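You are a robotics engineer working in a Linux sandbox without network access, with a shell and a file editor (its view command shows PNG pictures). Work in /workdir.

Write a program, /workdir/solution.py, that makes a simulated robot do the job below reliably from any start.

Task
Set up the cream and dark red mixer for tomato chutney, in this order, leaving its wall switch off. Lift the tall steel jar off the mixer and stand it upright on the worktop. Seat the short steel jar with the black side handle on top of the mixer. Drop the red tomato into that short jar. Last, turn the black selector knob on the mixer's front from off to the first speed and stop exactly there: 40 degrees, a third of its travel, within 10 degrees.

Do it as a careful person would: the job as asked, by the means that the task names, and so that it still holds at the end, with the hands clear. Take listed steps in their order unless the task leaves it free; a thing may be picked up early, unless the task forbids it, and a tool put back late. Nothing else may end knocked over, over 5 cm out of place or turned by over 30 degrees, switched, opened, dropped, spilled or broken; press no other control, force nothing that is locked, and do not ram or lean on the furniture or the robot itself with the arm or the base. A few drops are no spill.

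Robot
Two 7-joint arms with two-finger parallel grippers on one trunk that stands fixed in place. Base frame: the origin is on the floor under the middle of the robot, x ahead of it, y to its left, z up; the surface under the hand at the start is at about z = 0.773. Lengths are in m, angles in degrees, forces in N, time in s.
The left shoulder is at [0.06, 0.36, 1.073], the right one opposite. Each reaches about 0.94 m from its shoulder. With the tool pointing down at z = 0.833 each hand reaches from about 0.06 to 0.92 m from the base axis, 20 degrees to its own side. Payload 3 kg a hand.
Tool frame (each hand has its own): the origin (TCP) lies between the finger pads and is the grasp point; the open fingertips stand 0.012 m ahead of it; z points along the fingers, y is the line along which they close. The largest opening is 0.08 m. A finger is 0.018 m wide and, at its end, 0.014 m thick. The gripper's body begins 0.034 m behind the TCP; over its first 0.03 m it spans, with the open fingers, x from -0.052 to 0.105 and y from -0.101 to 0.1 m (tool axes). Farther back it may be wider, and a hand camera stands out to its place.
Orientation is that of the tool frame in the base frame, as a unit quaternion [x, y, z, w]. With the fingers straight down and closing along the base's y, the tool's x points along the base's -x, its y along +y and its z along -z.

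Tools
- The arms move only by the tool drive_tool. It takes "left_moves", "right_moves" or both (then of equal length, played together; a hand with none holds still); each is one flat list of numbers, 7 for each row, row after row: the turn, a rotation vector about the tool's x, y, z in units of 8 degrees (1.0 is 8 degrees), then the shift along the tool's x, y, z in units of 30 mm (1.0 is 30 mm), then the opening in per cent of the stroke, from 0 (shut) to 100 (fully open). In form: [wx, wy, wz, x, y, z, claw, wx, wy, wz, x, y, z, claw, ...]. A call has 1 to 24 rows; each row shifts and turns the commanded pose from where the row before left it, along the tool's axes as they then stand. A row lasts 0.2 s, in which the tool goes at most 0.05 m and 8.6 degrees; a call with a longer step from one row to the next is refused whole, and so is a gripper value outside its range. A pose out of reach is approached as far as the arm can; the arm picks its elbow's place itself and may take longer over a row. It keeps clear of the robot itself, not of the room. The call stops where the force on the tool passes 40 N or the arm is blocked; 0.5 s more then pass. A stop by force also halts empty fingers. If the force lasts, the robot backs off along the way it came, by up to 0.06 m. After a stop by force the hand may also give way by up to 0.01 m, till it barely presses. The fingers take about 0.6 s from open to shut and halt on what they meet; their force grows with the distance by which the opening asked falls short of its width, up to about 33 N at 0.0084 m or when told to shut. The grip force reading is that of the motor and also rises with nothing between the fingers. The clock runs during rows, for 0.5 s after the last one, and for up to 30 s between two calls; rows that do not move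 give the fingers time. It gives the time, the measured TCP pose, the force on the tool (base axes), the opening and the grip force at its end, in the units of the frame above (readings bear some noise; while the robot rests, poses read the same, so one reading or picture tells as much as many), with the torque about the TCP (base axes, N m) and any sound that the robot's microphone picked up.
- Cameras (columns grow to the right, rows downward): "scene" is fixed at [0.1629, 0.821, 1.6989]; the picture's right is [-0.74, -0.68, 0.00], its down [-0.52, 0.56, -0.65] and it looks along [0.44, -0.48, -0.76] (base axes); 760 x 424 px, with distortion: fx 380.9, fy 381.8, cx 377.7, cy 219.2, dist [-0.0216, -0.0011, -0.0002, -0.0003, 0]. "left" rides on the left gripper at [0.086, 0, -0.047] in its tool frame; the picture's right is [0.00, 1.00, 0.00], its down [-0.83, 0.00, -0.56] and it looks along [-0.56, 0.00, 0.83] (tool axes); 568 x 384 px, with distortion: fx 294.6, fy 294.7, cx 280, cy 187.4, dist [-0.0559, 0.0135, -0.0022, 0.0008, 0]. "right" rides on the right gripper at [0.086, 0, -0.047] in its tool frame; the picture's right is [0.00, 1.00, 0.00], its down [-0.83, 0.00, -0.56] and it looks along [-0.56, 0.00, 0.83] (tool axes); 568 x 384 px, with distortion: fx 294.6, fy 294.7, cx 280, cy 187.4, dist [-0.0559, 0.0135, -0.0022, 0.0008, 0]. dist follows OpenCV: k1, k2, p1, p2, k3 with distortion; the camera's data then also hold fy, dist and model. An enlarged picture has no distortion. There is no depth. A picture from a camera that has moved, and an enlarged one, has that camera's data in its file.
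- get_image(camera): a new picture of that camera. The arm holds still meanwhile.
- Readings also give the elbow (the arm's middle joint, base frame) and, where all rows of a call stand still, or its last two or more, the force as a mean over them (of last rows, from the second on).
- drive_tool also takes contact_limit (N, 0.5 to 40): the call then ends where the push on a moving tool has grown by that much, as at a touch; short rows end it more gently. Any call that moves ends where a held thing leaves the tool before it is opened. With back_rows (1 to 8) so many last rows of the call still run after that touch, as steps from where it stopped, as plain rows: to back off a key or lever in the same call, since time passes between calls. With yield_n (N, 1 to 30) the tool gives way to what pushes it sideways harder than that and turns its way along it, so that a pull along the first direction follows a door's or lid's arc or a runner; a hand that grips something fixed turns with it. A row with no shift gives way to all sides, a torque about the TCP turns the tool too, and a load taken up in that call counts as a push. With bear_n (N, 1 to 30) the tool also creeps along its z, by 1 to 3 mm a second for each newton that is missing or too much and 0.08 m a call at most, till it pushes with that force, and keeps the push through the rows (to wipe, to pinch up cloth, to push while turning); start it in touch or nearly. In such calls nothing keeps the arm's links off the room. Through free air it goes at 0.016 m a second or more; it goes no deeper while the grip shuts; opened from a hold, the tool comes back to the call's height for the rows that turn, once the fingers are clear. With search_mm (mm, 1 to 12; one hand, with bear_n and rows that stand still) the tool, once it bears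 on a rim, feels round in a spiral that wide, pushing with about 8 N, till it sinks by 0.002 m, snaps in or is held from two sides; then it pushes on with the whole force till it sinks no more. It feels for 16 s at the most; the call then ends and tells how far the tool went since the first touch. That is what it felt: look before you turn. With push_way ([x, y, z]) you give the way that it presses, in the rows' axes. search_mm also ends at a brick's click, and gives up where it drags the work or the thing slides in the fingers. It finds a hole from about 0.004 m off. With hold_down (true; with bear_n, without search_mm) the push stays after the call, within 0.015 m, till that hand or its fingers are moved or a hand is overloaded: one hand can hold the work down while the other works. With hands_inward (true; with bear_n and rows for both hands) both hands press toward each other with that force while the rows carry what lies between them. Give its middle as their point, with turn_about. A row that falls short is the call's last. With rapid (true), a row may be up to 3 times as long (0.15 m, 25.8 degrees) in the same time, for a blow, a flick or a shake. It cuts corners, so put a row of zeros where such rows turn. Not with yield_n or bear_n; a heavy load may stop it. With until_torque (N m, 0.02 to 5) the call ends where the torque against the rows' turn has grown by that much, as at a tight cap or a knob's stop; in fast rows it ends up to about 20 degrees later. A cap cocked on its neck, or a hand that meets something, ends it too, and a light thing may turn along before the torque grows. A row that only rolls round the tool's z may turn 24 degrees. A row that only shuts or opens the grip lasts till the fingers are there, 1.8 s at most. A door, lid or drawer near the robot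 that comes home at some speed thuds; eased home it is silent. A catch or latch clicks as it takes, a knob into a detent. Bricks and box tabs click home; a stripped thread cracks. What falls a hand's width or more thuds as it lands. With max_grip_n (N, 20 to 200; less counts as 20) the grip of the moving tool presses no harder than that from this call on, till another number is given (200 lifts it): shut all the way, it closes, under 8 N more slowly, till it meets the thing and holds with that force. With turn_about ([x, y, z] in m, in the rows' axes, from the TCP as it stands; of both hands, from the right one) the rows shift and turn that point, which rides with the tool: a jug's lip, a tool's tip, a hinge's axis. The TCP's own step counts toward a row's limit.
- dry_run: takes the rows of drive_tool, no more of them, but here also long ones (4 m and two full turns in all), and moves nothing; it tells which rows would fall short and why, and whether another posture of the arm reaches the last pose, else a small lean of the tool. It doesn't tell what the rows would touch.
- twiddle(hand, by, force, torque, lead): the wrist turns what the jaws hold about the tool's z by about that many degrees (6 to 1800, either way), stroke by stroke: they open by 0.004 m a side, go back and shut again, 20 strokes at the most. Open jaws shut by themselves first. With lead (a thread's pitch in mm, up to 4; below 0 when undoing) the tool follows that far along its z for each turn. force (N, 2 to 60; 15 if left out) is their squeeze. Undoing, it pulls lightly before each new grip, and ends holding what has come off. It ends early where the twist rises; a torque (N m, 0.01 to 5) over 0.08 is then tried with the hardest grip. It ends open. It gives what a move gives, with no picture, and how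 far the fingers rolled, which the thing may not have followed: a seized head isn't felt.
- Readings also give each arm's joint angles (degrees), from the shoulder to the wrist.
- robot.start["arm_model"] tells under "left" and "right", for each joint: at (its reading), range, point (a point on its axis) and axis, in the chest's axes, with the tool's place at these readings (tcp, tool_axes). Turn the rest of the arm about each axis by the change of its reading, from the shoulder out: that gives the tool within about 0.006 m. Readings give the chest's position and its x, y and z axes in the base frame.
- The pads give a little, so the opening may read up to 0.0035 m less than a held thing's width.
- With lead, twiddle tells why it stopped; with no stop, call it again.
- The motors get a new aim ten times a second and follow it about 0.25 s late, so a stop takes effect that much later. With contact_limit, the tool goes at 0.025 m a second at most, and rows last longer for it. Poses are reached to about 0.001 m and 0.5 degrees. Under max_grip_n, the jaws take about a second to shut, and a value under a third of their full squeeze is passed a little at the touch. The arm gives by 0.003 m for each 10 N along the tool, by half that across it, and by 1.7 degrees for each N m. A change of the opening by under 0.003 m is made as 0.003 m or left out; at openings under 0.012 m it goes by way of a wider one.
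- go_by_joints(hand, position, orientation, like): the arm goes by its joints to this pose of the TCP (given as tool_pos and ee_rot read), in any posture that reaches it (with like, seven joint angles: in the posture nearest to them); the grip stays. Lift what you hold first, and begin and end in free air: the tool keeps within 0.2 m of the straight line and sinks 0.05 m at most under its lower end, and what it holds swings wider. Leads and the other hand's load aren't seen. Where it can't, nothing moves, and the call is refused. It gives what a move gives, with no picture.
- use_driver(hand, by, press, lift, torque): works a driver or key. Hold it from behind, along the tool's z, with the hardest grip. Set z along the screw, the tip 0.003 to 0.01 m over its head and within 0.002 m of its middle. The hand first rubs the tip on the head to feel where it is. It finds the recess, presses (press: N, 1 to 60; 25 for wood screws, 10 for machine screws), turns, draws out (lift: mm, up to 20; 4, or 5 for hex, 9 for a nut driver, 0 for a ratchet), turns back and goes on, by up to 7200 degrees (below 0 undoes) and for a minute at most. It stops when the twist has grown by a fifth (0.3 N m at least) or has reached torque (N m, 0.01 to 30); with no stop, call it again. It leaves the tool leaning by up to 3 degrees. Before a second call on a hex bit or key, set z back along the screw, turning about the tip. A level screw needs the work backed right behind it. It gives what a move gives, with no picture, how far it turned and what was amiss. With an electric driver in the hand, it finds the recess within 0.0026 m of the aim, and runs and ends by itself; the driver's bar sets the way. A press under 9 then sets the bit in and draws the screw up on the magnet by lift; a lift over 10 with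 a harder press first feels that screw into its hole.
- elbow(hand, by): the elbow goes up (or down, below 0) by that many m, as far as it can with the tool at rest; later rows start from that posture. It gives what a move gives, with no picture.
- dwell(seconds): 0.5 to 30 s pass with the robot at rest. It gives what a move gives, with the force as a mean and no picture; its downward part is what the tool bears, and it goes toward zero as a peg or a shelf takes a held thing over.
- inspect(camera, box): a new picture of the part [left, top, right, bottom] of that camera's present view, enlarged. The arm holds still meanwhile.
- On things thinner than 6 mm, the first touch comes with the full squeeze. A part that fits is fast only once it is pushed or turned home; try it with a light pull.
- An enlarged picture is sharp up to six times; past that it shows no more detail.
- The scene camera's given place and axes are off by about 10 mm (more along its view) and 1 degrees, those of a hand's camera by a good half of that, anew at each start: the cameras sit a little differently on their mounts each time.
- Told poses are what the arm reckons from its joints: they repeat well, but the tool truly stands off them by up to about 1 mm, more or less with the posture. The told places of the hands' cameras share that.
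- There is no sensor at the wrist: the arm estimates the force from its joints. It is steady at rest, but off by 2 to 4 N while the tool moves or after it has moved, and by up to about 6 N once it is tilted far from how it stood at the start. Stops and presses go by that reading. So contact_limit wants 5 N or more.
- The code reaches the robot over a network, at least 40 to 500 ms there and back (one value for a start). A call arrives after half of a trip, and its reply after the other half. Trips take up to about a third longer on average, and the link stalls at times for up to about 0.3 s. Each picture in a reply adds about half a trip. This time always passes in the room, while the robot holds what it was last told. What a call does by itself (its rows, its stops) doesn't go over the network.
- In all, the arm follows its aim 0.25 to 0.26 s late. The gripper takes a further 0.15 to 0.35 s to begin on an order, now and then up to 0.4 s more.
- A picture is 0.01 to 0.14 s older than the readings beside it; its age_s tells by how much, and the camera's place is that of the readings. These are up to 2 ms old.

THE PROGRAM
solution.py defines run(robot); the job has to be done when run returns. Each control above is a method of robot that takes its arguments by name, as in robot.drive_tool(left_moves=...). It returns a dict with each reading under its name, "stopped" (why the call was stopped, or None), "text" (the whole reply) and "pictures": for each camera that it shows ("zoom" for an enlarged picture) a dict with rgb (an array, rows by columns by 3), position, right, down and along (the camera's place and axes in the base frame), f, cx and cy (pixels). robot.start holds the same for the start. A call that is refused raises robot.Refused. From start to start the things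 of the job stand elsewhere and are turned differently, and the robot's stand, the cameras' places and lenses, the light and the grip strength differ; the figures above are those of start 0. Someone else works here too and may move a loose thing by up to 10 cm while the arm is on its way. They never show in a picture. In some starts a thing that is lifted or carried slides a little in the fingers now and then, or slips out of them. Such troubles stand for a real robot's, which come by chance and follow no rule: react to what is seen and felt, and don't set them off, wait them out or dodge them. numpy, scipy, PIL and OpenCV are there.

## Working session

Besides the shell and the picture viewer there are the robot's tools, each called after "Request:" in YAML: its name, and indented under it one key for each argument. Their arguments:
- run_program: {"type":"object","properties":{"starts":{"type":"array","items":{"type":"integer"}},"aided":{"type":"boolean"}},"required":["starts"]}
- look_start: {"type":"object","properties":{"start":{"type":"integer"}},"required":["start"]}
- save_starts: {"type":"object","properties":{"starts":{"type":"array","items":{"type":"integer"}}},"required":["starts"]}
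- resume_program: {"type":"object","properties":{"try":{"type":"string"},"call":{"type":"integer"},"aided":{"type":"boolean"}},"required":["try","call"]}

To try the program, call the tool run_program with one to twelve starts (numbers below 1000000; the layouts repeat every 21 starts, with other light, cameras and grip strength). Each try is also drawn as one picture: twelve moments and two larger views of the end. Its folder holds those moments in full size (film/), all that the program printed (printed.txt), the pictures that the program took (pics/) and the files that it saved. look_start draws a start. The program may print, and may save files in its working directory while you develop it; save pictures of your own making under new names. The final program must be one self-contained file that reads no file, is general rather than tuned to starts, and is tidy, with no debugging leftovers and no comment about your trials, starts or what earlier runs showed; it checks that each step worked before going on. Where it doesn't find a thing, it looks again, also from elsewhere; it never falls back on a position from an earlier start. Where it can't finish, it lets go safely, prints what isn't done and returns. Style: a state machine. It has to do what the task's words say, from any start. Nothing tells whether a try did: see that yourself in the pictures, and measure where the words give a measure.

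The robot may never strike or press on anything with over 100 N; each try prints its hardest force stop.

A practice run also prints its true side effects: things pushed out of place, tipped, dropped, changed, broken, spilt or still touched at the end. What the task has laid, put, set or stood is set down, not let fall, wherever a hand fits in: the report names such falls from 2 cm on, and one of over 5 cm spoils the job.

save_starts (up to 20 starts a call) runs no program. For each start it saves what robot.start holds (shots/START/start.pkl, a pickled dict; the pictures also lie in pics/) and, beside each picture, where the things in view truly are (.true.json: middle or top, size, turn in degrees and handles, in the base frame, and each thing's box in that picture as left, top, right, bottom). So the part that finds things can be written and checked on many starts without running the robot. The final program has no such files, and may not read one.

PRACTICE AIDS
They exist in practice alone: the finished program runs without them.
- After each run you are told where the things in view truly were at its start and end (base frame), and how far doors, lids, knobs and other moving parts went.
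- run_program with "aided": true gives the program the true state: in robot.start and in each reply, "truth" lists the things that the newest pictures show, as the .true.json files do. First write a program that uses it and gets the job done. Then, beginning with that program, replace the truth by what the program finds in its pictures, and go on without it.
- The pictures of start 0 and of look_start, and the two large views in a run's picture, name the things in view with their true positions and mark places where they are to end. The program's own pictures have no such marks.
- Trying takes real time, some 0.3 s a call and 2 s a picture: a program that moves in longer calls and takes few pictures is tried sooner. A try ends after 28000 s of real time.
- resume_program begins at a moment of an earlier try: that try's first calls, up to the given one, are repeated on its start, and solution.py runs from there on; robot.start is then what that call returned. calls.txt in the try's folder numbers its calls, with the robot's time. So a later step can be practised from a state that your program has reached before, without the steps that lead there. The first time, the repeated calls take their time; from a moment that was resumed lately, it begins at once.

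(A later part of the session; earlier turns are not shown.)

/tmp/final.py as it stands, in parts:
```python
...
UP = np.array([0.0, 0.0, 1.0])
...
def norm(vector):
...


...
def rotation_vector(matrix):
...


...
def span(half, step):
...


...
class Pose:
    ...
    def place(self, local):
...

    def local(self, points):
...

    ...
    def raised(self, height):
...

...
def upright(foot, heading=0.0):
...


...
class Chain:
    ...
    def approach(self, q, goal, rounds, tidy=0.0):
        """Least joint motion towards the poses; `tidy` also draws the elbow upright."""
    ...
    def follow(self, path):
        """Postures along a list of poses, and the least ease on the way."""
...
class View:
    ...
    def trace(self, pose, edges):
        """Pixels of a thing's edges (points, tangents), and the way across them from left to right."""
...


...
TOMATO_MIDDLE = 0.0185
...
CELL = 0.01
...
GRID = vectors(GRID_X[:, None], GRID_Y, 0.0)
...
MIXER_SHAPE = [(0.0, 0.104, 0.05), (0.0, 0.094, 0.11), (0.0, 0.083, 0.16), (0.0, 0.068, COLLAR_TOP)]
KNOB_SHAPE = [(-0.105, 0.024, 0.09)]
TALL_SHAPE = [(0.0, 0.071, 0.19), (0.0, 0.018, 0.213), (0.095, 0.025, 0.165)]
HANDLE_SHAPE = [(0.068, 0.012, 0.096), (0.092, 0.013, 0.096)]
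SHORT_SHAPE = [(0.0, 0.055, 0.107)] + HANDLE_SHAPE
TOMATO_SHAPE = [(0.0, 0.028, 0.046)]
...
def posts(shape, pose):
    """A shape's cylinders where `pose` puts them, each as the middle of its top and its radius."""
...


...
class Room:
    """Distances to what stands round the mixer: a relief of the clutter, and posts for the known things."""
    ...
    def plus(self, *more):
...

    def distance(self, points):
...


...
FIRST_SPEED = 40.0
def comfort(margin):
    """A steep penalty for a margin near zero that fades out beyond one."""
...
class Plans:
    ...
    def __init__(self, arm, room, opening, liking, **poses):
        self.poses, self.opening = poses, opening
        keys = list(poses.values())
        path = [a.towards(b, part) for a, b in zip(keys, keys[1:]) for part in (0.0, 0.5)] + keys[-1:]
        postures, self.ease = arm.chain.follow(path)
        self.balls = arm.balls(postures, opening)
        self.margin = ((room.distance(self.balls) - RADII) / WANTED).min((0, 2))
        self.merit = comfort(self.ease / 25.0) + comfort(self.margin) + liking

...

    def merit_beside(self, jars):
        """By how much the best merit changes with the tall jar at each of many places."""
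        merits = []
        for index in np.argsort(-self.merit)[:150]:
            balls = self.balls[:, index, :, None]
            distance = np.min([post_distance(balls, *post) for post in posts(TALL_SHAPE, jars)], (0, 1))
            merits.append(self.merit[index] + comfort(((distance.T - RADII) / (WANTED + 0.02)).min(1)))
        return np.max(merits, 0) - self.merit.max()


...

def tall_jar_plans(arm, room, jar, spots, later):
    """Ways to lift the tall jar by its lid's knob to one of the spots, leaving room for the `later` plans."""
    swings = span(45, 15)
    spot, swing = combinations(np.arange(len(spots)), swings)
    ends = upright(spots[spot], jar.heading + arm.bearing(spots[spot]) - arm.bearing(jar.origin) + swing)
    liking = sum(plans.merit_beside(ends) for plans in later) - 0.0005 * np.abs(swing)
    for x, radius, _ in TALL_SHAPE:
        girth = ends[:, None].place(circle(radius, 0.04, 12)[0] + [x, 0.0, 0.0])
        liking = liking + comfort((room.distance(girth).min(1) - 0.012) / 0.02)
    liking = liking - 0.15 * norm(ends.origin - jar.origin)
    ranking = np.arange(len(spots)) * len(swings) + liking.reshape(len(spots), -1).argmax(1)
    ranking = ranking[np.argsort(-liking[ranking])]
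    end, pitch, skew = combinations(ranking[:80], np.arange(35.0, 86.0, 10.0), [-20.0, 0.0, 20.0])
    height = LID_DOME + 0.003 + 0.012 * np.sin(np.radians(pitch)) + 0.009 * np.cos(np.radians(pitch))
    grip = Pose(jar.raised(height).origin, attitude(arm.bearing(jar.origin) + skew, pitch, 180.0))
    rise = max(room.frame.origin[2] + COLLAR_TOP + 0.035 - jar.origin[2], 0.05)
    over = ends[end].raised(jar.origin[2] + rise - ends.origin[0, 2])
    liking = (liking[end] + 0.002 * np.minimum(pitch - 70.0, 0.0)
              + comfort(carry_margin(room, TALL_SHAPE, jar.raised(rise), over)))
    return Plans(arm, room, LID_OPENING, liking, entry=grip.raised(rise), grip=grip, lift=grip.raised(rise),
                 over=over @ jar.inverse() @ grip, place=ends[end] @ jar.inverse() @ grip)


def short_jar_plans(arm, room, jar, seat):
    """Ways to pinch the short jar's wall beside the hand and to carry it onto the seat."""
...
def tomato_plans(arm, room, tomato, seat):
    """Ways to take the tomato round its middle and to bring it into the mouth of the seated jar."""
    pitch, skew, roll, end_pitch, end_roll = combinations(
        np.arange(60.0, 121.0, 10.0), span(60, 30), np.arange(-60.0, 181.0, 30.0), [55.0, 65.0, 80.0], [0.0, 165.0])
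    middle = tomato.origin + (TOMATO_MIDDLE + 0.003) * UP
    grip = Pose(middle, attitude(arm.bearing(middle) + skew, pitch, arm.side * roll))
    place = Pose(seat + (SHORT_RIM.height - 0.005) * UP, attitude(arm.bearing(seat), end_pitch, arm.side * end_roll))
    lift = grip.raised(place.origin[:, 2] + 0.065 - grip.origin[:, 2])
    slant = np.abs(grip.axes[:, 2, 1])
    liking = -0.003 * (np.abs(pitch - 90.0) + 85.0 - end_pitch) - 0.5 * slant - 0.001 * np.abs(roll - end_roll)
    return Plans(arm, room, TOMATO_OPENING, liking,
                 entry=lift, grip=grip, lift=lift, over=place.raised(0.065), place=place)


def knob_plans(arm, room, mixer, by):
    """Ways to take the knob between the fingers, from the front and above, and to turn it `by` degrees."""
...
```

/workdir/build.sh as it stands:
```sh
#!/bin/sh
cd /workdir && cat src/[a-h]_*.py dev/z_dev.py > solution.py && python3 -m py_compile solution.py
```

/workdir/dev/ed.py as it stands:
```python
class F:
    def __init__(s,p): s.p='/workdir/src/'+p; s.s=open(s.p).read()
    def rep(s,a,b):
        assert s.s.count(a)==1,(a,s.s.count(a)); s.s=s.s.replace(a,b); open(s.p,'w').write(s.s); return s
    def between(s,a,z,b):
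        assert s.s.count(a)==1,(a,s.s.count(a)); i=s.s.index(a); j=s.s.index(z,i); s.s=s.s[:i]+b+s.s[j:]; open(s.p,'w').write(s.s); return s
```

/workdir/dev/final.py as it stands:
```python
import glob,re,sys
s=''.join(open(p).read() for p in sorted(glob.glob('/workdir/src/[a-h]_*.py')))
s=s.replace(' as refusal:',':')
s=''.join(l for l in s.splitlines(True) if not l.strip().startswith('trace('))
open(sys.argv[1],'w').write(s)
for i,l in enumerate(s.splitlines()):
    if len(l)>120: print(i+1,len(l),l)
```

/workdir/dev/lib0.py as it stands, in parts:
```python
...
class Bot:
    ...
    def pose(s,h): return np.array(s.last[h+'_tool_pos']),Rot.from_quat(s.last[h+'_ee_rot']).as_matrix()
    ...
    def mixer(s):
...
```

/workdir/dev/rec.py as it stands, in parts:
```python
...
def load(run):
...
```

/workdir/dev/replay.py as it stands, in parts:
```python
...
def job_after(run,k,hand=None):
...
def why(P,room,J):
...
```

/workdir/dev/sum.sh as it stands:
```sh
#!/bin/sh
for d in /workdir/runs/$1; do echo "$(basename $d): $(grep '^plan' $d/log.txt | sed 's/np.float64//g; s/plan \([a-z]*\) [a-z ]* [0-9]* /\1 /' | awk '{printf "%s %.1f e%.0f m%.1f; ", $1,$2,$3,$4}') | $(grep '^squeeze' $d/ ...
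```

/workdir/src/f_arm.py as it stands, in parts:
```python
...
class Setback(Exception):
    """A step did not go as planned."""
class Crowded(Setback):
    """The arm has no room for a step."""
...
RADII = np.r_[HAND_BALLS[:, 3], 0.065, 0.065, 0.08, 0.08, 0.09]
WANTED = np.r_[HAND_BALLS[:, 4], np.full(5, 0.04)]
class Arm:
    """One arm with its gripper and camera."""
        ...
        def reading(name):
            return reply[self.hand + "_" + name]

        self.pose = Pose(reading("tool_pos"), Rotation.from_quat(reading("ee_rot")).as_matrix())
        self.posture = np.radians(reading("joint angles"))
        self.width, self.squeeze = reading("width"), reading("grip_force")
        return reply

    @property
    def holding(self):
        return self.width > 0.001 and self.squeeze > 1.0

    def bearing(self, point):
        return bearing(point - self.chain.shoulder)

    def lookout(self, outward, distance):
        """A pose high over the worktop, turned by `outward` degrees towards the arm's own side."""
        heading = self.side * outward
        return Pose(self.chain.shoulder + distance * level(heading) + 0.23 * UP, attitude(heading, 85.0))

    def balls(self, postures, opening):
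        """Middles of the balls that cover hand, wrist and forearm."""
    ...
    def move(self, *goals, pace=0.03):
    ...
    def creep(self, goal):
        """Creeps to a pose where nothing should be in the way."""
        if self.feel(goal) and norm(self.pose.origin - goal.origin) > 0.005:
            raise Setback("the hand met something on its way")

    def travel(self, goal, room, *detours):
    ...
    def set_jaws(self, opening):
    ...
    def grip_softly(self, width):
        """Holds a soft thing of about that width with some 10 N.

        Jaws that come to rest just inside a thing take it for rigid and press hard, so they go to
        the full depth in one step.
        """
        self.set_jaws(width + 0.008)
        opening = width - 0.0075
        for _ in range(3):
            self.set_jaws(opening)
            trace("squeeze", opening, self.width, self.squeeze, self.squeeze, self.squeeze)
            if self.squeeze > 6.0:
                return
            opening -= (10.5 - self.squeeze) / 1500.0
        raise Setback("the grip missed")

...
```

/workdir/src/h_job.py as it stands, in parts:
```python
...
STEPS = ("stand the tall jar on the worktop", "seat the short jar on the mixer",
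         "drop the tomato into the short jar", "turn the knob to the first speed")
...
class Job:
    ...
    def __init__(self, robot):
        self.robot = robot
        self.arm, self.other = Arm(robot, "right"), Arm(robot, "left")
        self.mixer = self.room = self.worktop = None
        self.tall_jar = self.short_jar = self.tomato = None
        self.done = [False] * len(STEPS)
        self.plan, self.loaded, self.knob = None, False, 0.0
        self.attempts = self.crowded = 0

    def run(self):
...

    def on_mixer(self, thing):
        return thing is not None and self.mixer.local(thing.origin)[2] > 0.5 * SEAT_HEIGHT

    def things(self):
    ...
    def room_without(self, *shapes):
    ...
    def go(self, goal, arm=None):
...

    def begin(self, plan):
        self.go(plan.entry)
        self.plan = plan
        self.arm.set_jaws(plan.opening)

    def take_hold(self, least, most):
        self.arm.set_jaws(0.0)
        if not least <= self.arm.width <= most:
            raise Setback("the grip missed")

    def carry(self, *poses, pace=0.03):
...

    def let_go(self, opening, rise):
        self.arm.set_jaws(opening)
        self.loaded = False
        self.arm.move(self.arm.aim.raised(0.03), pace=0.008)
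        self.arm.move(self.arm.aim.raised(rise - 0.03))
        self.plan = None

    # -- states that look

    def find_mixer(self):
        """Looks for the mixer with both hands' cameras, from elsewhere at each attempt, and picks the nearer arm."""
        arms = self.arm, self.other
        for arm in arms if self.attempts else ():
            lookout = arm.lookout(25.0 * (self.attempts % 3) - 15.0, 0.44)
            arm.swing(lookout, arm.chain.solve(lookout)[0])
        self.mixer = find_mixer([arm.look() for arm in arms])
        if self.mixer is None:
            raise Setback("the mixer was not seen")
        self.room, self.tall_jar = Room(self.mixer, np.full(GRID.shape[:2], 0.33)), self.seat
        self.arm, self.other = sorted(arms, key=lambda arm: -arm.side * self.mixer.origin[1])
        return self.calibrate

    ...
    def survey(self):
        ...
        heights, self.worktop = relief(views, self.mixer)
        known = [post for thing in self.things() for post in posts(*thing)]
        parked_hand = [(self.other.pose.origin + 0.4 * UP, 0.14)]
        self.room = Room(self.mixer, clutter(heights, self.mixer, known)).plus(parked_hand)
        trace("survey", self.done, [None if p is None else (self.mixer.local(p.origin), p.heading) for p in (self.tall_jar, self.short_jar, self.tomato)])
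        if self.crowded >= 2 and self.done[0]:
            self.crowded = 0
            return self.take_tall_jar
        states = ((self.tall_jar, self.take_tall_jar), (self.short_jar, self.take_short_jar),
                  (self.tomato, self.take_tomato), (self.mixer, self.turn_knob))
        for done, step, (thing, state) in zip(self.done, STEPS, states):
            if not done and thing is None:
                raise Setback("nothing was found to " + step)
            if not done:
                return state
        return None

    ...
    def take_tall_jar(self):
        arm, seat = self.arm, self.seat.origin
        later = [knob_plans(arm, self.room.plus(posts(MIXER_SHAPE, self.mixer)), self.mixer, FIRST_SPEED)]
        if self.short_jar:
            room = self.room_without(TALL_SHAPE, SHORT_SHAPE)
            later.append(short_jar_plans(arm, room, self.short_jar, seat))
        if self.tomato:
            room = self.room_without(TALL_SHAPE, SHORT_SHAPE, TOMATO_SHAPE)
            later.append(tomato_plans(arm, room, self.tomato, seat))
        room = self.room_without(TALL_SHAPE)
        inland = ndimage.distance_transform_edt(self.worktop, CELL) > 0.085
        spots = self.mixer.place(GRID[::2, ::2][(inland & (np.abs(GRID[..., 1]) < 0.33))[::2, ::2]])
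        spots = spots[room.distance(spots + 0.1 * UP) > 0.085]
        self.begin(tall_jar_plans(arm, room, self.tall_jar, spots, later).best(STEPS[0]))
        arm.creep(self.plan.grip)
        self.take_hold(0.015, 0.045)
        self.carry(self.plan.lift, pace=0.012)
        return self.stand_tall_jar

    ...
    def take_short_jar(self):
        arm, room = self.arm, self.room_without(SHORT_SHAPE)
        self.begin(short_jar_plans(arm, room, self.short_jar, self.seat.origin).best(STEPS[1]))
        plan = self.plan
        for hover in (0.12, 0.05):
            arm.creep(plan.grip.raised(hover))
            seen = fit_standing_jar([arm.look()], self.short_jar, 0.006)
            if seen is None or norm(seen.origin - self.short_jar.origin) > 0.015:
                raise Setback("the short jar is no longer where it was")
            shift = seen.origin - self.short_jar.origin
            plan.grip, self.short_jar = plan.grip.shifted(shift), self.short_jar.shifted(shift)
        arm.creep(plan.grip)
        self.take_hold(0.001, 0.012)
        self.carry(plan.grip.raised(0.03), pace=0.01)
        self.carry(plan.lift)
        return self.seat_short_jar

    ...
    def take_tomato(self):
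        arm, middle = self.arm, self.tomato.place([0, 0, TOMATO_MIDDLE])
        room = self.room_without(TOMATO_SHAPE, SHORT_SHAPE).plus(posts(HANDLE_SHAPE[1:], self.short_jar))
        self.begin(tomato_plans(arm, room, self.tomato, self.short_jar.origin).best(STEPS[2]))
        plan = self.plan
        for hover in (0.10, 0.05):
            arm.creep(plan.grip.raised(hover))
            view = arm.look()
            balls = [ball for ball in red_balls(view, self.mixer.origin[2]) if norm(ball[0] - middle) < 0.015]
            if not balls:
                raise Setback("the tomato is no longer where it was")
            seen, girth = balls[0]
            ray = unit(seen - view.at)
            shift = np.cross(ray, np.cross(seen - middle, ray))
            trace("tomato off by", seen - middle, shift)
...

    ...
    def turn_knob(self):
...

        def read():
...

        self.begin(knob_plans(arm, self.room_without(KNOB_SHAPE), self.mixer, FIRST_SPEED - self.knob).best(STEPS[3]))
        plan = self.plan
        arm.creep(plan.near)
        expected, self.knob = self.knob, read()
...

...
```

```bash
cd /workdir/dev && cat replay.py && cat > /tmp/e.py <<'EOF'
from ed import F
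f=F('f_arm.py')
f.rep("opening = width - 0.0075","opening = width - 0.006")
f.rep('''            raise Setback("the hand met something on its way")
''','''            raise Crowded("the hand met something on its way")

    def rise(self, height):
        """Goes straight up by that much, or as far as the arm reaches."""
        goals = self.aim.raised(np.linspace(0.0, height, 12))
        ease = self.chain.ease(*self.chain.approach(np.tile(self.posture, (12, 1)), goals, 8))
        self.move(goals[int(np.cumprod(ease[1:] > 0).sum())])
''')
f=F('g_plan.py')
f.between('''        postures, self.ease = arm''','''    def merit_beside''','''        postures, ease = arm.chain.follow(path)
        self.balls = arm.balls(postures, opening)
        margins = ((room.distance(self.balls) - RADII) / WANTED).min(0)
        fingers, rest = margins[:, :4].min(1), margins[:, 4:].min(1)
        self.merit = comfort(ease / 25.0) + comfort(fingers) + comfort(rest) + liking
        self.possible = (np.min([ease, fingers, rest], 0) > 0.0) & (liking > -3.0)
        trace(self.__dict__.update(dev=np.c_[ease, fingers, rest, liking + 0 * ease]) or "plans")

    def best(self, what, failed):
        """The best way that is possible, by preference one whose grip differs from the `failed` ones."""
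        grips, merit = self.poses["grip"], self.merit
        for grip in failed:
            unlike = norm(rotation_vector(grips.axes @ grip.axes.T)) + 30.0 * norm(grips.origin - grip.origin)
            merit = merit - 0.5 * np.exp(-3.0 * unlike ** 2)
        index = np.where(self.possible, merit, -np.inf).argmax()
        trace("plan", what, len(self.merit), self.merit[index], self.dev[index, 0], self.dev[index, 2], self.dev[index, 1], [(name, (pose[index].tilt - 90).round(), bearing(pose[index].axes[:, 1]).round()) for name, pose in self.poses.items() if name in ('grip', 'place')])
        if not self.possible[index]:
            raise Crowded("there is no way to " + what)
        return SimpleNamespace(opening=self.opening, **{name: pose[index] for name, pose in self.poses.items()})

''')
f.rep("np.arange(60.0, 121.0, 10.0), span(60, 30),","np.arange(50.0, 121.0, 10.0), span(90, 30),")
f.rep("tomato.origin + (TOMATO_MIDDLE + 0.003) * UP","tomato.origin + (TOMATO_MIDDLE + 0.001) * UP")
f=F('h_job.py')
f.rep('''        self.attempts = self.crowded = 0
''','''        self.attempts, self.crowded, self.failed_grips = 0, 0, []
''')
f.between('''    def begin(self, plan):''','''    def take_hold''','''    def plans(self, step, *ignored):
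        """The candidate ways for a step, as if the things of the `ignored` shapes were not there."""
        arm, seat = self.arm, self.seat.origin
        if step == 0:
            later = [self.plans(each, TALL_SHAPE) for each in (1, 2, 3) if self.subjects[each] and not self.done[each]]
            room = self.room_without(TALL_SHAPE)
            return tall_jar_plans(arm, room, self.tall_jar, free_spots(room, self.worktop), later)
        if step == 1:
            return short_jar_plans(arm, self.room_without(SHORT_SHAPE, *ignored), self.short_jar, seat)
        room = self.room_without(SHORT_SHAPE, TOMATO_SHAPE, KNOB_SHAPE, *ignored)
        seated = self.short_jar if self.done[1] else None
        if step == 2:
            room = room.plus(posts(KNOB_SHAPE, self.mixer), posts(HANDLE_SHAPE[1:], seated))
            return tomato_plans(arm, room, self.tomato, seated.origin if seated else seat)
        return knob_plans(arm, room.plus(posts(SHORT_SHAPE, seated)), self.mixer, FIRST_SPEED - self.knob)

    def begin(self, step):
        """Picks a way for a step and takes the open hand to where it starts."""
        plan = self.plans(step).best(STEPS[step], self.tried)
        self.tried.append(plan.grip)
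        self.go(plan.entry)
        self.plan = plan
        self.arm.set_jaws(plan.opening)
        return plan

''')
f.rep("self.failed_grips","self.tried")
f.rep('''    def on_mixer(self, thing):''','''    @property
    def subjects(self):
        """What each step handles, as far as it has been found."""
        return self.tall_jar, self.short_jar, self.tomato, self.mixer

    def on_mixer(self, thing):''')
f.between('''        states = ((self.tall_jar''','''            if not done and thing''','''        states = self.take_tall_jar, self.take_short_jar, self.take_tomato, self.turn_knob
        for done, step, thing, state in zip(self.done, STEPS, self.subjects, states):
''')
f.between('''        arm, seat = self.arm, self.seat.origin
        later = [knob''','''        return self.stand_tall_jar''','''        plan = self.begin(0)
        self.arm.creep(plan.grip)
        self.take_hold(0.015, 0.045)
        self.carry(plan.lift, pace=0.012)
''')
f.between('''        arm, room = self.arm, self.room_without(SHORT_SHAPE)''','''        for hover in (0.12''','''        arm, plan = self.arm, self.begin(1)
''')
f.between('''        arm, middle = self.arm, self.tomato''','''        for hover in (0.10''','''        arm, plan = self.arm, self.begin(2)
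        middle = self.tomato.origin + TOMATO_MIDDLE * UP
''')
f.between('''        self.begin(knob_plans(''','''        arm.creep(plan.near)''','''        plan = self.begin(3)
''')
f.between('''        self.loaded = False
        self.arm.move(self.arm.aim.raised(0.03)''','''    # -- states that look''','''        self.plan, self.loaded = None, False
        self.arm.move(self.arm.aim.raised(0.03), pace=0.008)
        self.arm.rise(rise - 0.03)

''')
F('g_plan.py').rep('''def tall_jar_plans(''','''def free_spots(room, worktop):
    """Places where the tall jar would stand clear of the worktop's edge and of other things."""
    inland = ndimage.distance_transform_edt(worktop, CELL) > 0.085
    spots = room.frame.place(GRID[::2, ::2][(inland & (np.abs(GRID[..., 1]) < 0.33))[::2, ::2]])
    return spots[room.distance(spots + 0.1 * UP) > 0.085]


def tall_jar_plans(''').rep("best(self, what, failed)","best(self, what, tried)").rep("differs from the `failed` ones","differs from those `tried` before").rep("for grip in failed","for grip in tried")
EOF
PYTHONPATH=. python /tmp/e.py && cd .. && python dev/final.py /tmp/final.py && ./build.sh
```

```text
import sys; sys.path.insert(0,'/workdir/dev')
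from rec import *
def surveys(run):
    R=load(run); out=[]; i=0
    while i<len(R):
        if R[i].state=='survey':
            j=i
            while j<len(R) and R[j].state=='survey': j+=1
            out.append(R[i:j]); i=j
        else: i+=1
    return out
def job_after(run,k,hand=None):
    S=surveys(run)[k]; s=int(run.split('start')[1])%21
    st=pickle.load(open(f'/workdir/shots/{s}/start.pkl','rb')); J=Job(SimpleNamespace(start=st)); r=S[0]
    J.arm=Arm(J.robot,hand or r.hand); J.mixer,J.tall_jar,J.short_jar,J.tomato=r.mixer,r.tall,r.short,r.tomato
    J.done[1]=J.on_mixer(J.short_jar); V=iter([x.view() for x in S]); J.look_from=lambda *a,**k: next(V)
    try: J.survey()
    except Setback as e: print(e)
    return J
def why(P,room,J):
    i=P.merit.argmax(); m=(room.distance(P.balls[:,i])-RADII)/WANTED; k,b=np.unravel_index(m.argmin(),m.shape)
    return 'merit %.2f ease %.0f margin %.2f at %s+%d ball %d %s'%(P.merit[i],P.ease[i],m.min(),list(P.poses)[k//2],k%2,b,J.mixer.local(P.balls[k,i,b]).round(2))
def heightmap(J):
    h=(J.room.field<=0)[...,:60].sum(-1)*CELL
    im=cv2.applyColorMap(np.clip(h/0.3*255,0,255).astype(np.uint8),cv2.COLORMAP_JET); im[~J.worktop]//=2
    im=cv2.resize(im,None,fx=4,fy=4,interpolation=cv2.INTER_NEAREST)
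    for th in J.things():
        for top,r in posts(*th):
            l=J.mixer.local(top); cv2.circle(im,(int((l[1]-GRID_Y[0])*400+2),int((l[0]-GRID_X[0])*400+2)),int(r*400),(255,255,255))
    return im[::-1,::-1]
if __name__=='__main__':
    ims=[]
    for a in sys.argv[1:]:
        run,k,what=a.split(':'); J=job_after(run,int(k)); ims.append(heightmap(J))
        for hand in ('left','right'):
            arm=Arm(J.robot,hand)
            if what=='t': room=J.room_without(TOMATO_SHAPE,SHORT_SHAPE).plus(posts(HANDLE_SHAPE,J.short_jar)); P=tomato_plans(arm,room,J.tomato.place([0,0,TOMATO_MIDDLE]),J.short_jar.origin)
            else: room=J.room_without(KNOB_SHAPE,TOMATO_SHAPE); P=knob_plans(arm,room,J.mixer,40.)
            print(a,hand,why(P,room,J))
    while len(ims)%3: ims.append(0*ims[0])
    cv2.imwrite('/workdir/view/rel.jpg',np.vstack([np.hstack(ims[i:i+3]) for i in range(0,len(ims),3)]))
```

```bash
cd /workdir/dev && sed -i 's/merit = merit - 0.5 \* np.exp/merit = merit - 0.25 * np.exp/' ../src/g_plan.py && python - <<'EOF'
s=open('replay.py').read()
s=s.replace("J.arm=Arm(J.robot,hand or r.hand);","J.arm=Arm(J.robot,hand or r.hand); J.other=Arm(J.robot,'left' if J.arm.hand=='right' else 'right'); J.other.pose=J.other.lookout(60.,.36);")
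a=s.index('def why'); b=s.index('def heightmap')
s=s[:a]+'''def why(P):
    i=np.where(P.possible,P.merit,P.merit-1e6).argmax(); g=P.poses['grip'][i]
    return 'n %d merit %.2f ease/fing/rest/liking %s pitch %.0f'%(P.possible.sum(),P.merit[i],P.dev[i].round(2),g.tilt-90)
'''+s[b:s.index("if __name__")]+'''if __name__=='__main__':
    for a in sys.argv[1:]:
        run,k,steps=a.split(':'); J=job_after(run,int(k))
        for st in steps: print(a,st,why(J.plans(int(st))))
'''
open('replay.py','w').write(s)
EOF
time python replay.py 048_start46:3:230 047_start48:2:23 047_start50:2:23 047_start47:2:23 047_start49:2:23 031_start0:2:230 047_start59:1:1
```

```text
048_start46:3:230 2 n 0 merit -1.45 ease/fing/rest/liking [37.07  0.74 -0.04 -0.17] pitch 60
048_start46:3:230 3 n 19 merit -0.77 ease/fing/rest/liking [16.27  1.09  0.31 -0.05] pitch 65
048_start46:3:230 0 n 627 merit -0.24 ease/fing/rest/liking [43.26 14.44  4.31 -0.23] pitch 85
047_start48:2:23 2 n 48 merit -0.40 ease/fing/rest/liking [30.25  0.69  0.94 -0.08] pitch 90
047_start48:2:23 3 n 3 merit -1.42 ease/fing/rest/liking [ 9.16  0.93  0.05 -0.04] pitch 45
047_start50:2:23 2 n 29 merit -0.71 ease/fing/rest/liking [ 9.61  0.74  1.08 -0.1 ] pitch 60
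047_start50:2:23 3 n 2 merit -1.33 ease/fing/rest/liking [ 3.9   0.86  0.29 -0.05] pitch 39
047_start47:2:23 2 n 132 merit -0.59 ease/fing/rest/liking [15.61  0.74  0.85 -0.1 ] pitch 60
047_start47:2:23 3 n 27 merit -0.85 ease/fing/rest/liking [ 8.87  1.17  0.43 -0.04] pitch 62
047_start49:2:23 2 n 325 merit -0.36 ease/fing/rest/liking [25.43  0.69  1.58 -0.09] pitch 80
047_start49:2:23 3 n 5 merit -0.74 ease/fing/rest/liking [17.4   0.93  0.37 -0.08] pitch 70
031_start0:2:230 2 n 78 merit -0.66 ease/fing/rest/liking [35.18  0.71  0.43 -0.12] pitch 70
031_start0:2:230 3 n 27 merit -0.57 ease/fing/rest/liking [15.8   0.91  0.64 -0.06] pitch 44
031_start0:2:230 0 n 693 merit -0.65 ease/fing/rest/liking [11.75 12.05  2.51 -0.34] pitch 85
047_start59:1:1 1 n 12 merit -0.98 ease/fing/rest/liking [ 3.27  7.32  2.34 -0.25] pitch 50
real	1m6.165s
user	1m5.324s
sys	0m0.525s
```

```bash
cd /workdir/dev && cat > t_knobplan.py <<'EOF'
from replay import *
for run in sys.argv[1:]:
    J=job_after(run,-1); J.tomato=None; P=J.plans(3)
    room=J.room_without(KNOB_SHAPE,TOMATO_SHAPE)
    i=P.merit.argmax(); m=(room.distance(P.balls[:,i])-RADII)/WANTED; m[:,:4]=9; k,b=np.unravel_index(m.argmin(),m.shape)
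    print(run,why(P),'at %s+%d ball %d %s'%(list(P.poses)[k//2],k%2,b,J.mixer.local(P.balls[k,i,b]).round(2)),'tall',J.mixer.local(J.tall_jar.origin).round(2)[:2])
    D=P.dev.reshape(7,9,4); print('   lean0 ease',D[:,4,0].round(),'rest',D[:,4,2].round(1))
EOF
python t_knobplan.py 047_start48 047_start50 047_start49 047_start47 047_start46 048_start73 047_start45
```

```text
nothing was found to drop the tomato into the short jar
047_start48 n 3 merit -1.27 ease/fing/rest/liking [ 9.16  0.93  0.12 -0.04] pitch 45 at turned+0 ball 14 [-0.13 -0.01  0.14] tall [-0.32  0.2 ]
   lean0 ease [-90. -90. -11.  -3.   4.  10.  18.] rest [-1.1 -0.4 -0.1 -0.1 -0.2 -0.5 -0.8]
nothing was found to drop the tomato into the short jar
047_start50 n 2 merit -1.32 ease/fing/rest/liking [ 3.9   0.86  0.3  -0.05] pitch 39 at turned+0 ball 14 [-0.13  0.    0.13] tall [-0.5   0.32]
   lean0 ease [-90. -90. -90. -90.  -6.   1.   9.] rest [-1.2 -0.8 -0.2  0.  -0.3 -0.6 -0.9]
nothing was found to drop the tomato into the short jar
047_start49 n 5 merit -0.74 ease/fing/rest/liking [17.4   0.93  0.37 -0.08] pitch 70 at turned+0 ball 14 [-0.12 -0.04  0.12] tall [-0.2   0.18]
   lean0 ease [-90. -90.  -3.   3.  10.  17.  25.] rest [-1.2 -1.4 -1.6 -1.7 -1.7 -1.5 -1.3]
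nothing was found to drop the tomato into the short jar
047_start47 n 27 merit -0.85 ease/fing/rest/liking [ 8.87  1.17  0.43 -0.04] pitch 62 at grip+0 ball 14 [-0.12  0.02  0.13] tall [-0.4  0.3]
   lean0 ease [-90. -90. -90.  -4.   2.   9.  16.] rest [-0.4 -0.   0.4  0.5  0.7  0.4  0.2]
nothing was found to drop the tomato into the short jar
047_start46 n 19 merit -0.79 ease/fing/rest/liking [16.24  1.09  0.3  -0.05] pitch 65 at grip+0 ball 20 [-0.29  0.04  0.22] tall [-0.26  0.18]
   lean0 ease [-90. -90.  -2.   4.  10.  17.  24.] rest [-0.8 -0.7 -0.5 -0.2  0.1  0.2  0. ]
nothing was found to drop the tomato into the short jar
048_start73 n 17 merit -0.96 ease/fing/rest/liking [ 9.37  0.93  0.37 -0.08] pitch 46 at grip+0 ball 14 [-0.12  0.04  0.12] tall [-0.44  0.32]
   lean0 ease [-90. -90. -90. -90.  -3.   3.  11.] rest [-0.8 -0.4  0.   0.6  0.6  0.4  0.2]
nothing was found to drop the tomato into the short jar
047_start45 n 12 merit -0.88 ease/fing/rest/liking [ 5.29  0.83  0.9  -0.06] pitch 36 at grip+0 ball 14 [-0.14  0.04  0.12] tall [-0.42  0.32]
   lean0 ease [-90. -90. -90.  -7.   0.   7.  14.] rest [-1.  -0.5  0.5  0.1  0.1 -0.2 -0.4]
```

```bash
cd /workdir/dev && cat > t_knobmap.py <<'EOF'
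from replay import *
st=pickle.load(open('/workdir/shots/0/start.pkl','rb')); rb=SimpleNamespace(start=st)
print(np.degrees(Arm(rb,'right').chain.low),np.degrees(Arm(rb,'right').chain.high)); print(np.degrees(Arm(rb,'left').chain.low),np.degrees(Arm(rb,'left').chain.high))
base=Room(upright(np.zeros(3)))
for by in (40.,20.):
  for x in (.75,.84,.93):
    for h in (-8.,8.):
        row=[]
        for y in (-.45,-.35,-.25,-.12,-.001,.001,.12):
            m=upright([x,y,.775],h); arm=Arm(rb,'left' if y>0 else 'right'); room=base.plus(posts(MIXER_SHAPE,m)); room.frame=m
            P=knob_plans(arm,room,m,by); i=P.merit.argmax(); row.append('%3.0f/%4.1f'%(P.dev[i,0],P.dev[i,2]))
        print(by,x,h,*row)
m=upright([.79,-.23,.775],-3.); arm=Arm(rb,'right'); room=base.plus(posts(MIXER_SHAPE,m)); room.frame=m
P=knob_plans(arm,room,m,40.); keys=list(P.poses.values()); q,e=arm.chain.follow(keys); print(np.degrees(q[:,3*9+4]).round())
EOF
python t_knobmap.py
```

```text
[-164.  -99. -164.    6. -164.  -33. -209.] [164.  99. 164. 174. 164. 179. 119.]
[-164.  -99. -164.    6. -164.  -33. -209.] [164.  99. 164. 174. 164. 179. 119.]
40.0 0.75 -8.0   5/ 0.4   7/ 0.4   6/ 0.6  13/ 0.9  23/ 0.7  10/ 0.6   9/ 0.4
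40.0 0.75 8.0  11/ 1.2   6/ 0.4   5/ 0.4  11/ 0.4  14/ 0.6  19/ 1.1  12/ 0.9
40.0 0.84 -8.0  13/ 0.4   9/ 0.6  13/ 0.6  17/ 0.9  25/ 0.3  17/ 0.6  13/ 0.6
40.0 0.84 8.0   9/ 1.2  13/ 0.4  13/ 0.4  13/ 0.6  16/ 0.9  22/ 1.1  13/ 0.9
40.0 0.93 -8.0  15/ 0.7  19/ 0.6  17/ 0.9  17/ 0.4  12/-0.8  20/ 0.9  19/ 0.7
40.0 0.93 8.0  17/ 0.6  15/ 0.7  16/ 0.7  16/ 0.9  24/ 0.9  18/ 1.2  21/ 0.9
20.0 0.75 -8.0   6/ 1.1  10/ 1.1  15/ 1.1  21/ 1.1  27/ 1.1  18/ 1.1  12/ 1.1
20.0 0.75 8.0  20/ 1.4  12/ 1.1   6/ 1.1  12/ 1.1  19/ 1.1  27/ 1.1  21/ 1.1
20.0 0.84 -8.0  12/ 0.6  12/ 1.4  16/ 1.4  25/ 1.1  37/ 0.4  21/ 0.9  16/ 0.6
20.0 0.84 8.0  18/ 1.2  11/ 1.2  12/ 0.6  14/ 0.9  24/ 0.9  34/ 1.1  23/ 1.4
20.0 0.93 -8.0  21/ 0.6  18/ 0.9  24/ 0.9  34/ 0.8  25/-0.5  28/ 0.9  17/ 0.7
20.0 0.93 8.0  20/ 0.9  20/ 0.6  15/ 0.7  21/ 0.9  25/ 1.1  25/ 1.4  28/ 1.1
[[  20.   -0.   -0.  122.  -43.   43.   46.]
 [  21.   20.   -4.  125.  -67.   28.   74.]
 [  19.   29.   -6.  118.  -72.   24.   78.]
 [   7.   35.   -7.  119.  -71.  -20.   86.]
 [  -0.   25.   -2.  124.  -86.  -18.   97.]
 [  41.   17.  -44.  101. -138.  -33.  119.]]
```

```bash
cd /workdir/dev && cat > /tmp/e.py <<'EOF'
from ed import F
F('g_plan.py').rep("(np.min([ease, fingers, rest], 0) > 0.0) & (liking > -3.0)","(ease > 0.0) & (np.minimum(fingers, rest) > -0.25) & (liking > -3.0)")
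F('h_job.py').rep("key=lambda arm: -arm.side * self.mixer.origin[1])","key=lambda arm: abs(self.mixer.local(arm.chain.shoulder)[1]))")
EOF
PYTHONPATH=. python /tmp/e.py; cat > t_tommap.py <<'EOF'
from replay import *
J=job_after(sys.argv[1],2); J.tall_jar=None
print(sys.argv[1],'y:',*['%5.2f'%y for y in np.arange(.42,-.31,-.06)])
for x in np.arange(-.02,-.53,-.06):
    row=[]
    for y in np.arange(.42,-.31,-.06):
        J.tomato=upright(J.mixer.place([x,y,0]))
        if J.room_without(TOMATO_SHAPE).distance(J.tomato.origin[None]+.03*UP)[0]<0.022: row.append('  ###'); continue
        P=J.plans(2); i=np.where(P.possible,P.merit,P.merit-1e6).argmax(); row.append('%5.1f'%min(P.dev[i,1:3]) if P.possible.any() else '    -')
    print('%14.2f'%x,*row,flush=True)
EOF
(python t_tommap.py 047_start48 > /tmp/a.txt &  python t_tommap.py 047_start49 > /tmp/b.txt; wait); cat /tmp/a.txt /tmp/b.txt
```

```text
047_start48 y:  0.42  0.36  0.30  0.24  0.18  0.12  0.06  0.00 -0.06 -0.12 -0.18 -0.24 -0.30
         -0.02   ###   ###   ###     -     -   ###   ###   ###   ###   ###     -   ###   ###
         -0.08   ###   ###   ###     -   ###     -   ###   ###   ###   0.1  -0.1   ###   ###
         -0.14   ###   ###   ###  -0.2   0.5   0.8   0.4   ###   0.7   0.4   0.3   ###   ###
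         -0.20   ###   ###   ###   0.2   0.7   0.7   0.7   0.8   0.7   0.7   0.8   ###   ###
         -0.26   ###   ###   ###   0.7   0.7   0.7   0.7   0.7   0.7   0.7   0.8   ###   ###
         -0.32  -0.1   0.8   0.8   0.7   0.7   0.7   0.7   0.7   0.7   0.7  -0.1   ###   ###
         -0.38   0.8   0.7   0.7   0.7   0.7   0.7   0.7   0.7   0.7   0.7  -0.0   ###   ###
         -0.44   0.7   0.7   0.7   0.7   0.7   0.7   0.7   0.7   0.7   0.7  -0.1     -   ###
         -0.50   0.7   0.7   0.7   0.7   0.7   0.7   0.7   0.7   0.7   0.7   0.4  -0.1     -
047_start49 y:  0.42  0.36  0.30  0.24  0.18  0.12  0.06  0.00 -0.06 -0.12 -0.18 -0.24 -0.30
         -0.02   ###   ###   ###     -   ###   ###   ###   ###   ###   ###     -   ###   ###
         -0.08   ###   ###   ###  -0.2   0.2   0.1   ###   ###   ###   0.0  -0.2   ###   ###
         -0.14   ###   ###   ###   0.5   0.7   0.7   0.7   ###   0.7   0.7   0.5   ###   ###
         -0.20   ###   ###     -   0.7   0.7   0.7   0.7   0.7   0.7   0.7   0.8   ###   ###
         -0.26   ###   ###   ###   0.7   0.7   0.7   0.7   0.7   0.7   0.7   0.8   ###   ###
         -0.32   0.1   0.6   0.7   0.7   0.7   0.7   0.7   0.7   0.7   0.7   0.6   ###   ###
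         -0.38   0.7   0.7   0.7   0.7   0.7   0.7   0.7   0.7   0.7   0.7   0.7   ###   ###
         -0.44   0.7   0.7   0.7   0.7   0.7   0.7   0.7   0.7   0.7   0.7   0.6     -   ###
         -0.50   0.7   0.7   0.7   0.7   0.7   0.7   0.7   0.7   0.7   0.7   0.7   0.8   0.4
```

```bash
cd /workdir && ./build.sh && grep -n "23[5-9]\.\|24[0-5]\." runs/048_start46/calls.txt | cut -c1-100 | head
```

```text
118:118 236.1 s drive_tool
119:119 239.0 s drive_tool
120:120 240.5 s drive_tool
121:121 242.6 s drive_tool
122:122 243.9 s drive_tool
123:123 245.3 s drive_tool
```

Request:
resume_program:
  try: "048_start46"
  call: 123
  aided: true

```text
start 46: the program ran to its end; ended at 596 s after 171 calls; force stops 0; side effects: none; picture: runs/049_start46/film.png
truly, at the start (base frame, m): tall mixer jar middle [0.91, -0.352, 1.018], turned 0.0 degrees; main worktop top [0.683, 0.447, 0.773], turned 0.0 degrees; small mixer jar middle [0.472, -0.108, 0.826], turned 104.0 degrees; ripe tomato middle [0.464, -0.418, 0.791], turned -169.0 degrees; mixer speed knob middle [0.774, -0.353, 0.841], turned to 0.0 degrees (shut 0.0, open 120.0); pressure cooker lid middle [0.63, -0.7, 1.069], turned 150.0 degrees; pressure cooker middle [0.64, -0.706, 0.97], turned 150.0 degrees; puri press lid middle [0.701, 0.12, 0.897], turned to 110.0 degrees (shut 0.0, open 110.0); tall mixer jar lid middle [0.885, -0.353, 1.125], turned 0.0 degrees
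truly, at the end (base frame, m): tall mixer jar middle [0.523, -0.08, 0.858], turned -13.0 degrees; main worktop top [0.683, 0.447, 0.773], turned 0.0 degrees; small mixer jar middle [0.87, -0.334, 0.986], turned 129.0 degrees; ripe tomato middle [0.902, -0.344, 0.985], turned 5.0 degrees; mixer speed knob middle [0.774, -0.353, 0.841], turned to 40.4 degrees (shut 0.0, open 120.0); mixer grinder middle [0.885, -0.353, 0.864], turned -90.0 degrees; mixer grinder plug middle [1.044, -0.492, 0.948], turned -90.0 degrees; peppercorn cup middle [0.836, -0.173, 0.811], turned 6.0 degrees; pressure cooker lid middle [0.63, -0.7, 1.069], turned 150.0 degrees; mixer wall switch middle [1.038, -0.572, 0.953], turned to -11.0 degrees (shut -11.0, open 11.0); pressure cooker middle [0.64, -0.706, 0.97], turned 150.0 degrees; brass pestle middle [0.774, -0.053, 0.861], turned 0.0 degrees; mixer grinder cord middle [1.025, -0.448, 0.809]; tall mixer jar lid middle [0.5, -0.074, 0.965], turned -13.0 degrees
truly, parts that move: mixer speed knob turns from 0 (shut) to 120 (open) degrees: 0 at the start, 0 to 40.4 on the way, 40.4 at the end; puri press lid turns from 0 (shut) to 110 (open) degrees: 110 at the start, 110 to 110 on the way, 110 at the end; mixer wall switch turns from -11 (shut) to 11 (open) degrees: -11 at the start, -11 to -11 on the way, -11 at the end; coconut scraper crank turns from 0 (shut) to 360 (open) degrees: -0.4 at the start, -0.4 to -0.4 on the way, -0.4 at the end; top ladle drawer slides from 0 (shut) to 430 (open) mm: 51 at the start, 51 to 51 on the way, 51 at the end; large burner knob turns from 0 (shut) to 160 (open) degrees: 0 at the start, 0 to 0 on the way, 0 at the end
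Setback in take_tomato: the hand met something on its way
Setback in take_tomato: the hand met something on its way
```

Request:
run_program:
  starts: [79]
  aided: true

```text
start 79: the program ran to its end; ended at 327 s after 154 calls; force stops 0; side effects: none; picture: runs/050_start79/film.png
truly, at the start (base frame, m): tall mixer jar middle [0.894, -0.362, 1.013], turned -1.0 degrees; main worktop top [0.685, 0.442, 0.767], turned -1.0 degrees; small mixer jar middle [0.639, -0.24, 0.82], turned -2.0 degrees; ripe tomato middle [0.425, -0.309, 0.785], turned 117.0 degrees; mixer speed knob middle [0.758, -0.36, 0.835], turned to 0.0 degrees (shut 0.0, open 120.0); small mixer jar lid middle [0.479, 0.146, 0.788], turned -1.0 degrees; tall mixer jar lid middle [0.87, -0.362, 1.119], turned -1.0 degrees
truly, at the end (base frame, m): tall mixer jar middle [0.487, -0.48, 0.853], turned -17.0 degrees; main worktop top [0.685, 0.442, 0.767], turned -1.0 degrees; small mixer jar middle [0.891, -0.353, 0.98], turned 32.0 degrees; ripe tomato middle [0.876, -0.387, 0.985], turned -91.0 degrees; mixer speed knob middle [0.758, -0.36, 0.835], turned to 40.1 degrees (shut 0.0, open 120.0); mixer grinder middle [0.87, -0.362, 0.858], turned -91.0 degrees; tall mixer jar lid middle [0.463, -0.473, 0.959], turned -17.0 degrees; peppercorn cup middle [0.824, -0.181, 0.805], turned 4.0 degrees; mixer grinder plug middle [1.025, -0.505, 0.942], turned -91.0 degrees; pressure cooker lid middle [0.607, -0.703, 1.063], turned 149.0 degrees; mixer wall switch middle [1.018, -0.585, 0.947], turned to -11.0 degrees (shut -11.0, open 11.0); brass pestle middle [0.766, -0.06, 0.855], turned -1.0 degrees; pressure cooker middle [0.617, -0.71, 0.965], turned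 149.0 degrees; mixer grinder cord middle [1.008, -0.461, 0.803]; brass mortar middle [0.656, -0.028, 0.81], turned -1.0 degrees
truly, parts that move: mixer speed knob turns from 0 (shut) to 120 (open) degrees: 0 at the start, 0 to 40.1 on the way, 40.1 at the end; mixer wall switch turns from -11 (shut) to 11 (open) degrees: -11 at the start, -11 to -11 on the way, -11 at the end; coconut scraper crank turns from 0 (shut) to 360 (open) degrees: -0.4 at the start, -0.4 to -0.4 on the way, -0.4 at the end; large burner knob turns from 0 (shut) to 160 (open) degrees: 0 at the start, 0 to 0 on the way, 0 at the end; top ladle drawer slides from 0 (shut) to 430 (open) mm: 0 at the start, 0 to 0 on the way, 0 at the end; mixer coupler turns from 0 (shut) to 360 (open) degrees: -0 at the start, -0 to -0 on the way, -0 at the end; puri press lid turns from 0 (shut) to 110 (open) degrees: 110 at the start, 110 to 110 on the way, 110 at the end; middle ladle drawer slides from 0 (shut) to 430 (open) mm: 0 at the start, 0 to 0 on the way, 0 at the end
```

```bash
cd /workdir && ./build.sh && python dev/final.py /tmp/final.py && dev/sum.sh '049*' | cut -c1-300 && dev/sum.sh '050*' | cut -c1-300
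```

```text
049_start46: plans 0.0 e0 m0.0; drop -1.3 e37 m0.0; plans 0.0 e0 m0.0; drop -1.5 e37 m-0.0; plans 0.0 e0 m0.0; plans 0.0 e0 m0.0; plans 0.0 e0 m0.0; stand -0.2 e42 m4.5; plans 0.0 e0 m0.0; drop -0.3 e37 m1.8; plans 0.0 e0 m0.0; turn -0.6 e17 m0.4;  | 48.7>50.2/11.9  | tall 2.4 
050_start79: plans 0.0 e0 m0.0; plans 0.0 e0 m0.0; plans 0.0 e0 m0.0; plans 0.0 e0 m0.0; stand -1.2 e12 m2.7; plans 0.0 e0 m0.0; seat -0.1 e33 m2.5; plans 0.0 e0 m0.0; drop -0.4 e27 m1.3; plans 0.0 e0 m0.0; turn -0.8 e17 m0.4;  | 48.9>50.7/7.8  | tall 1.1 short 2.3 
```

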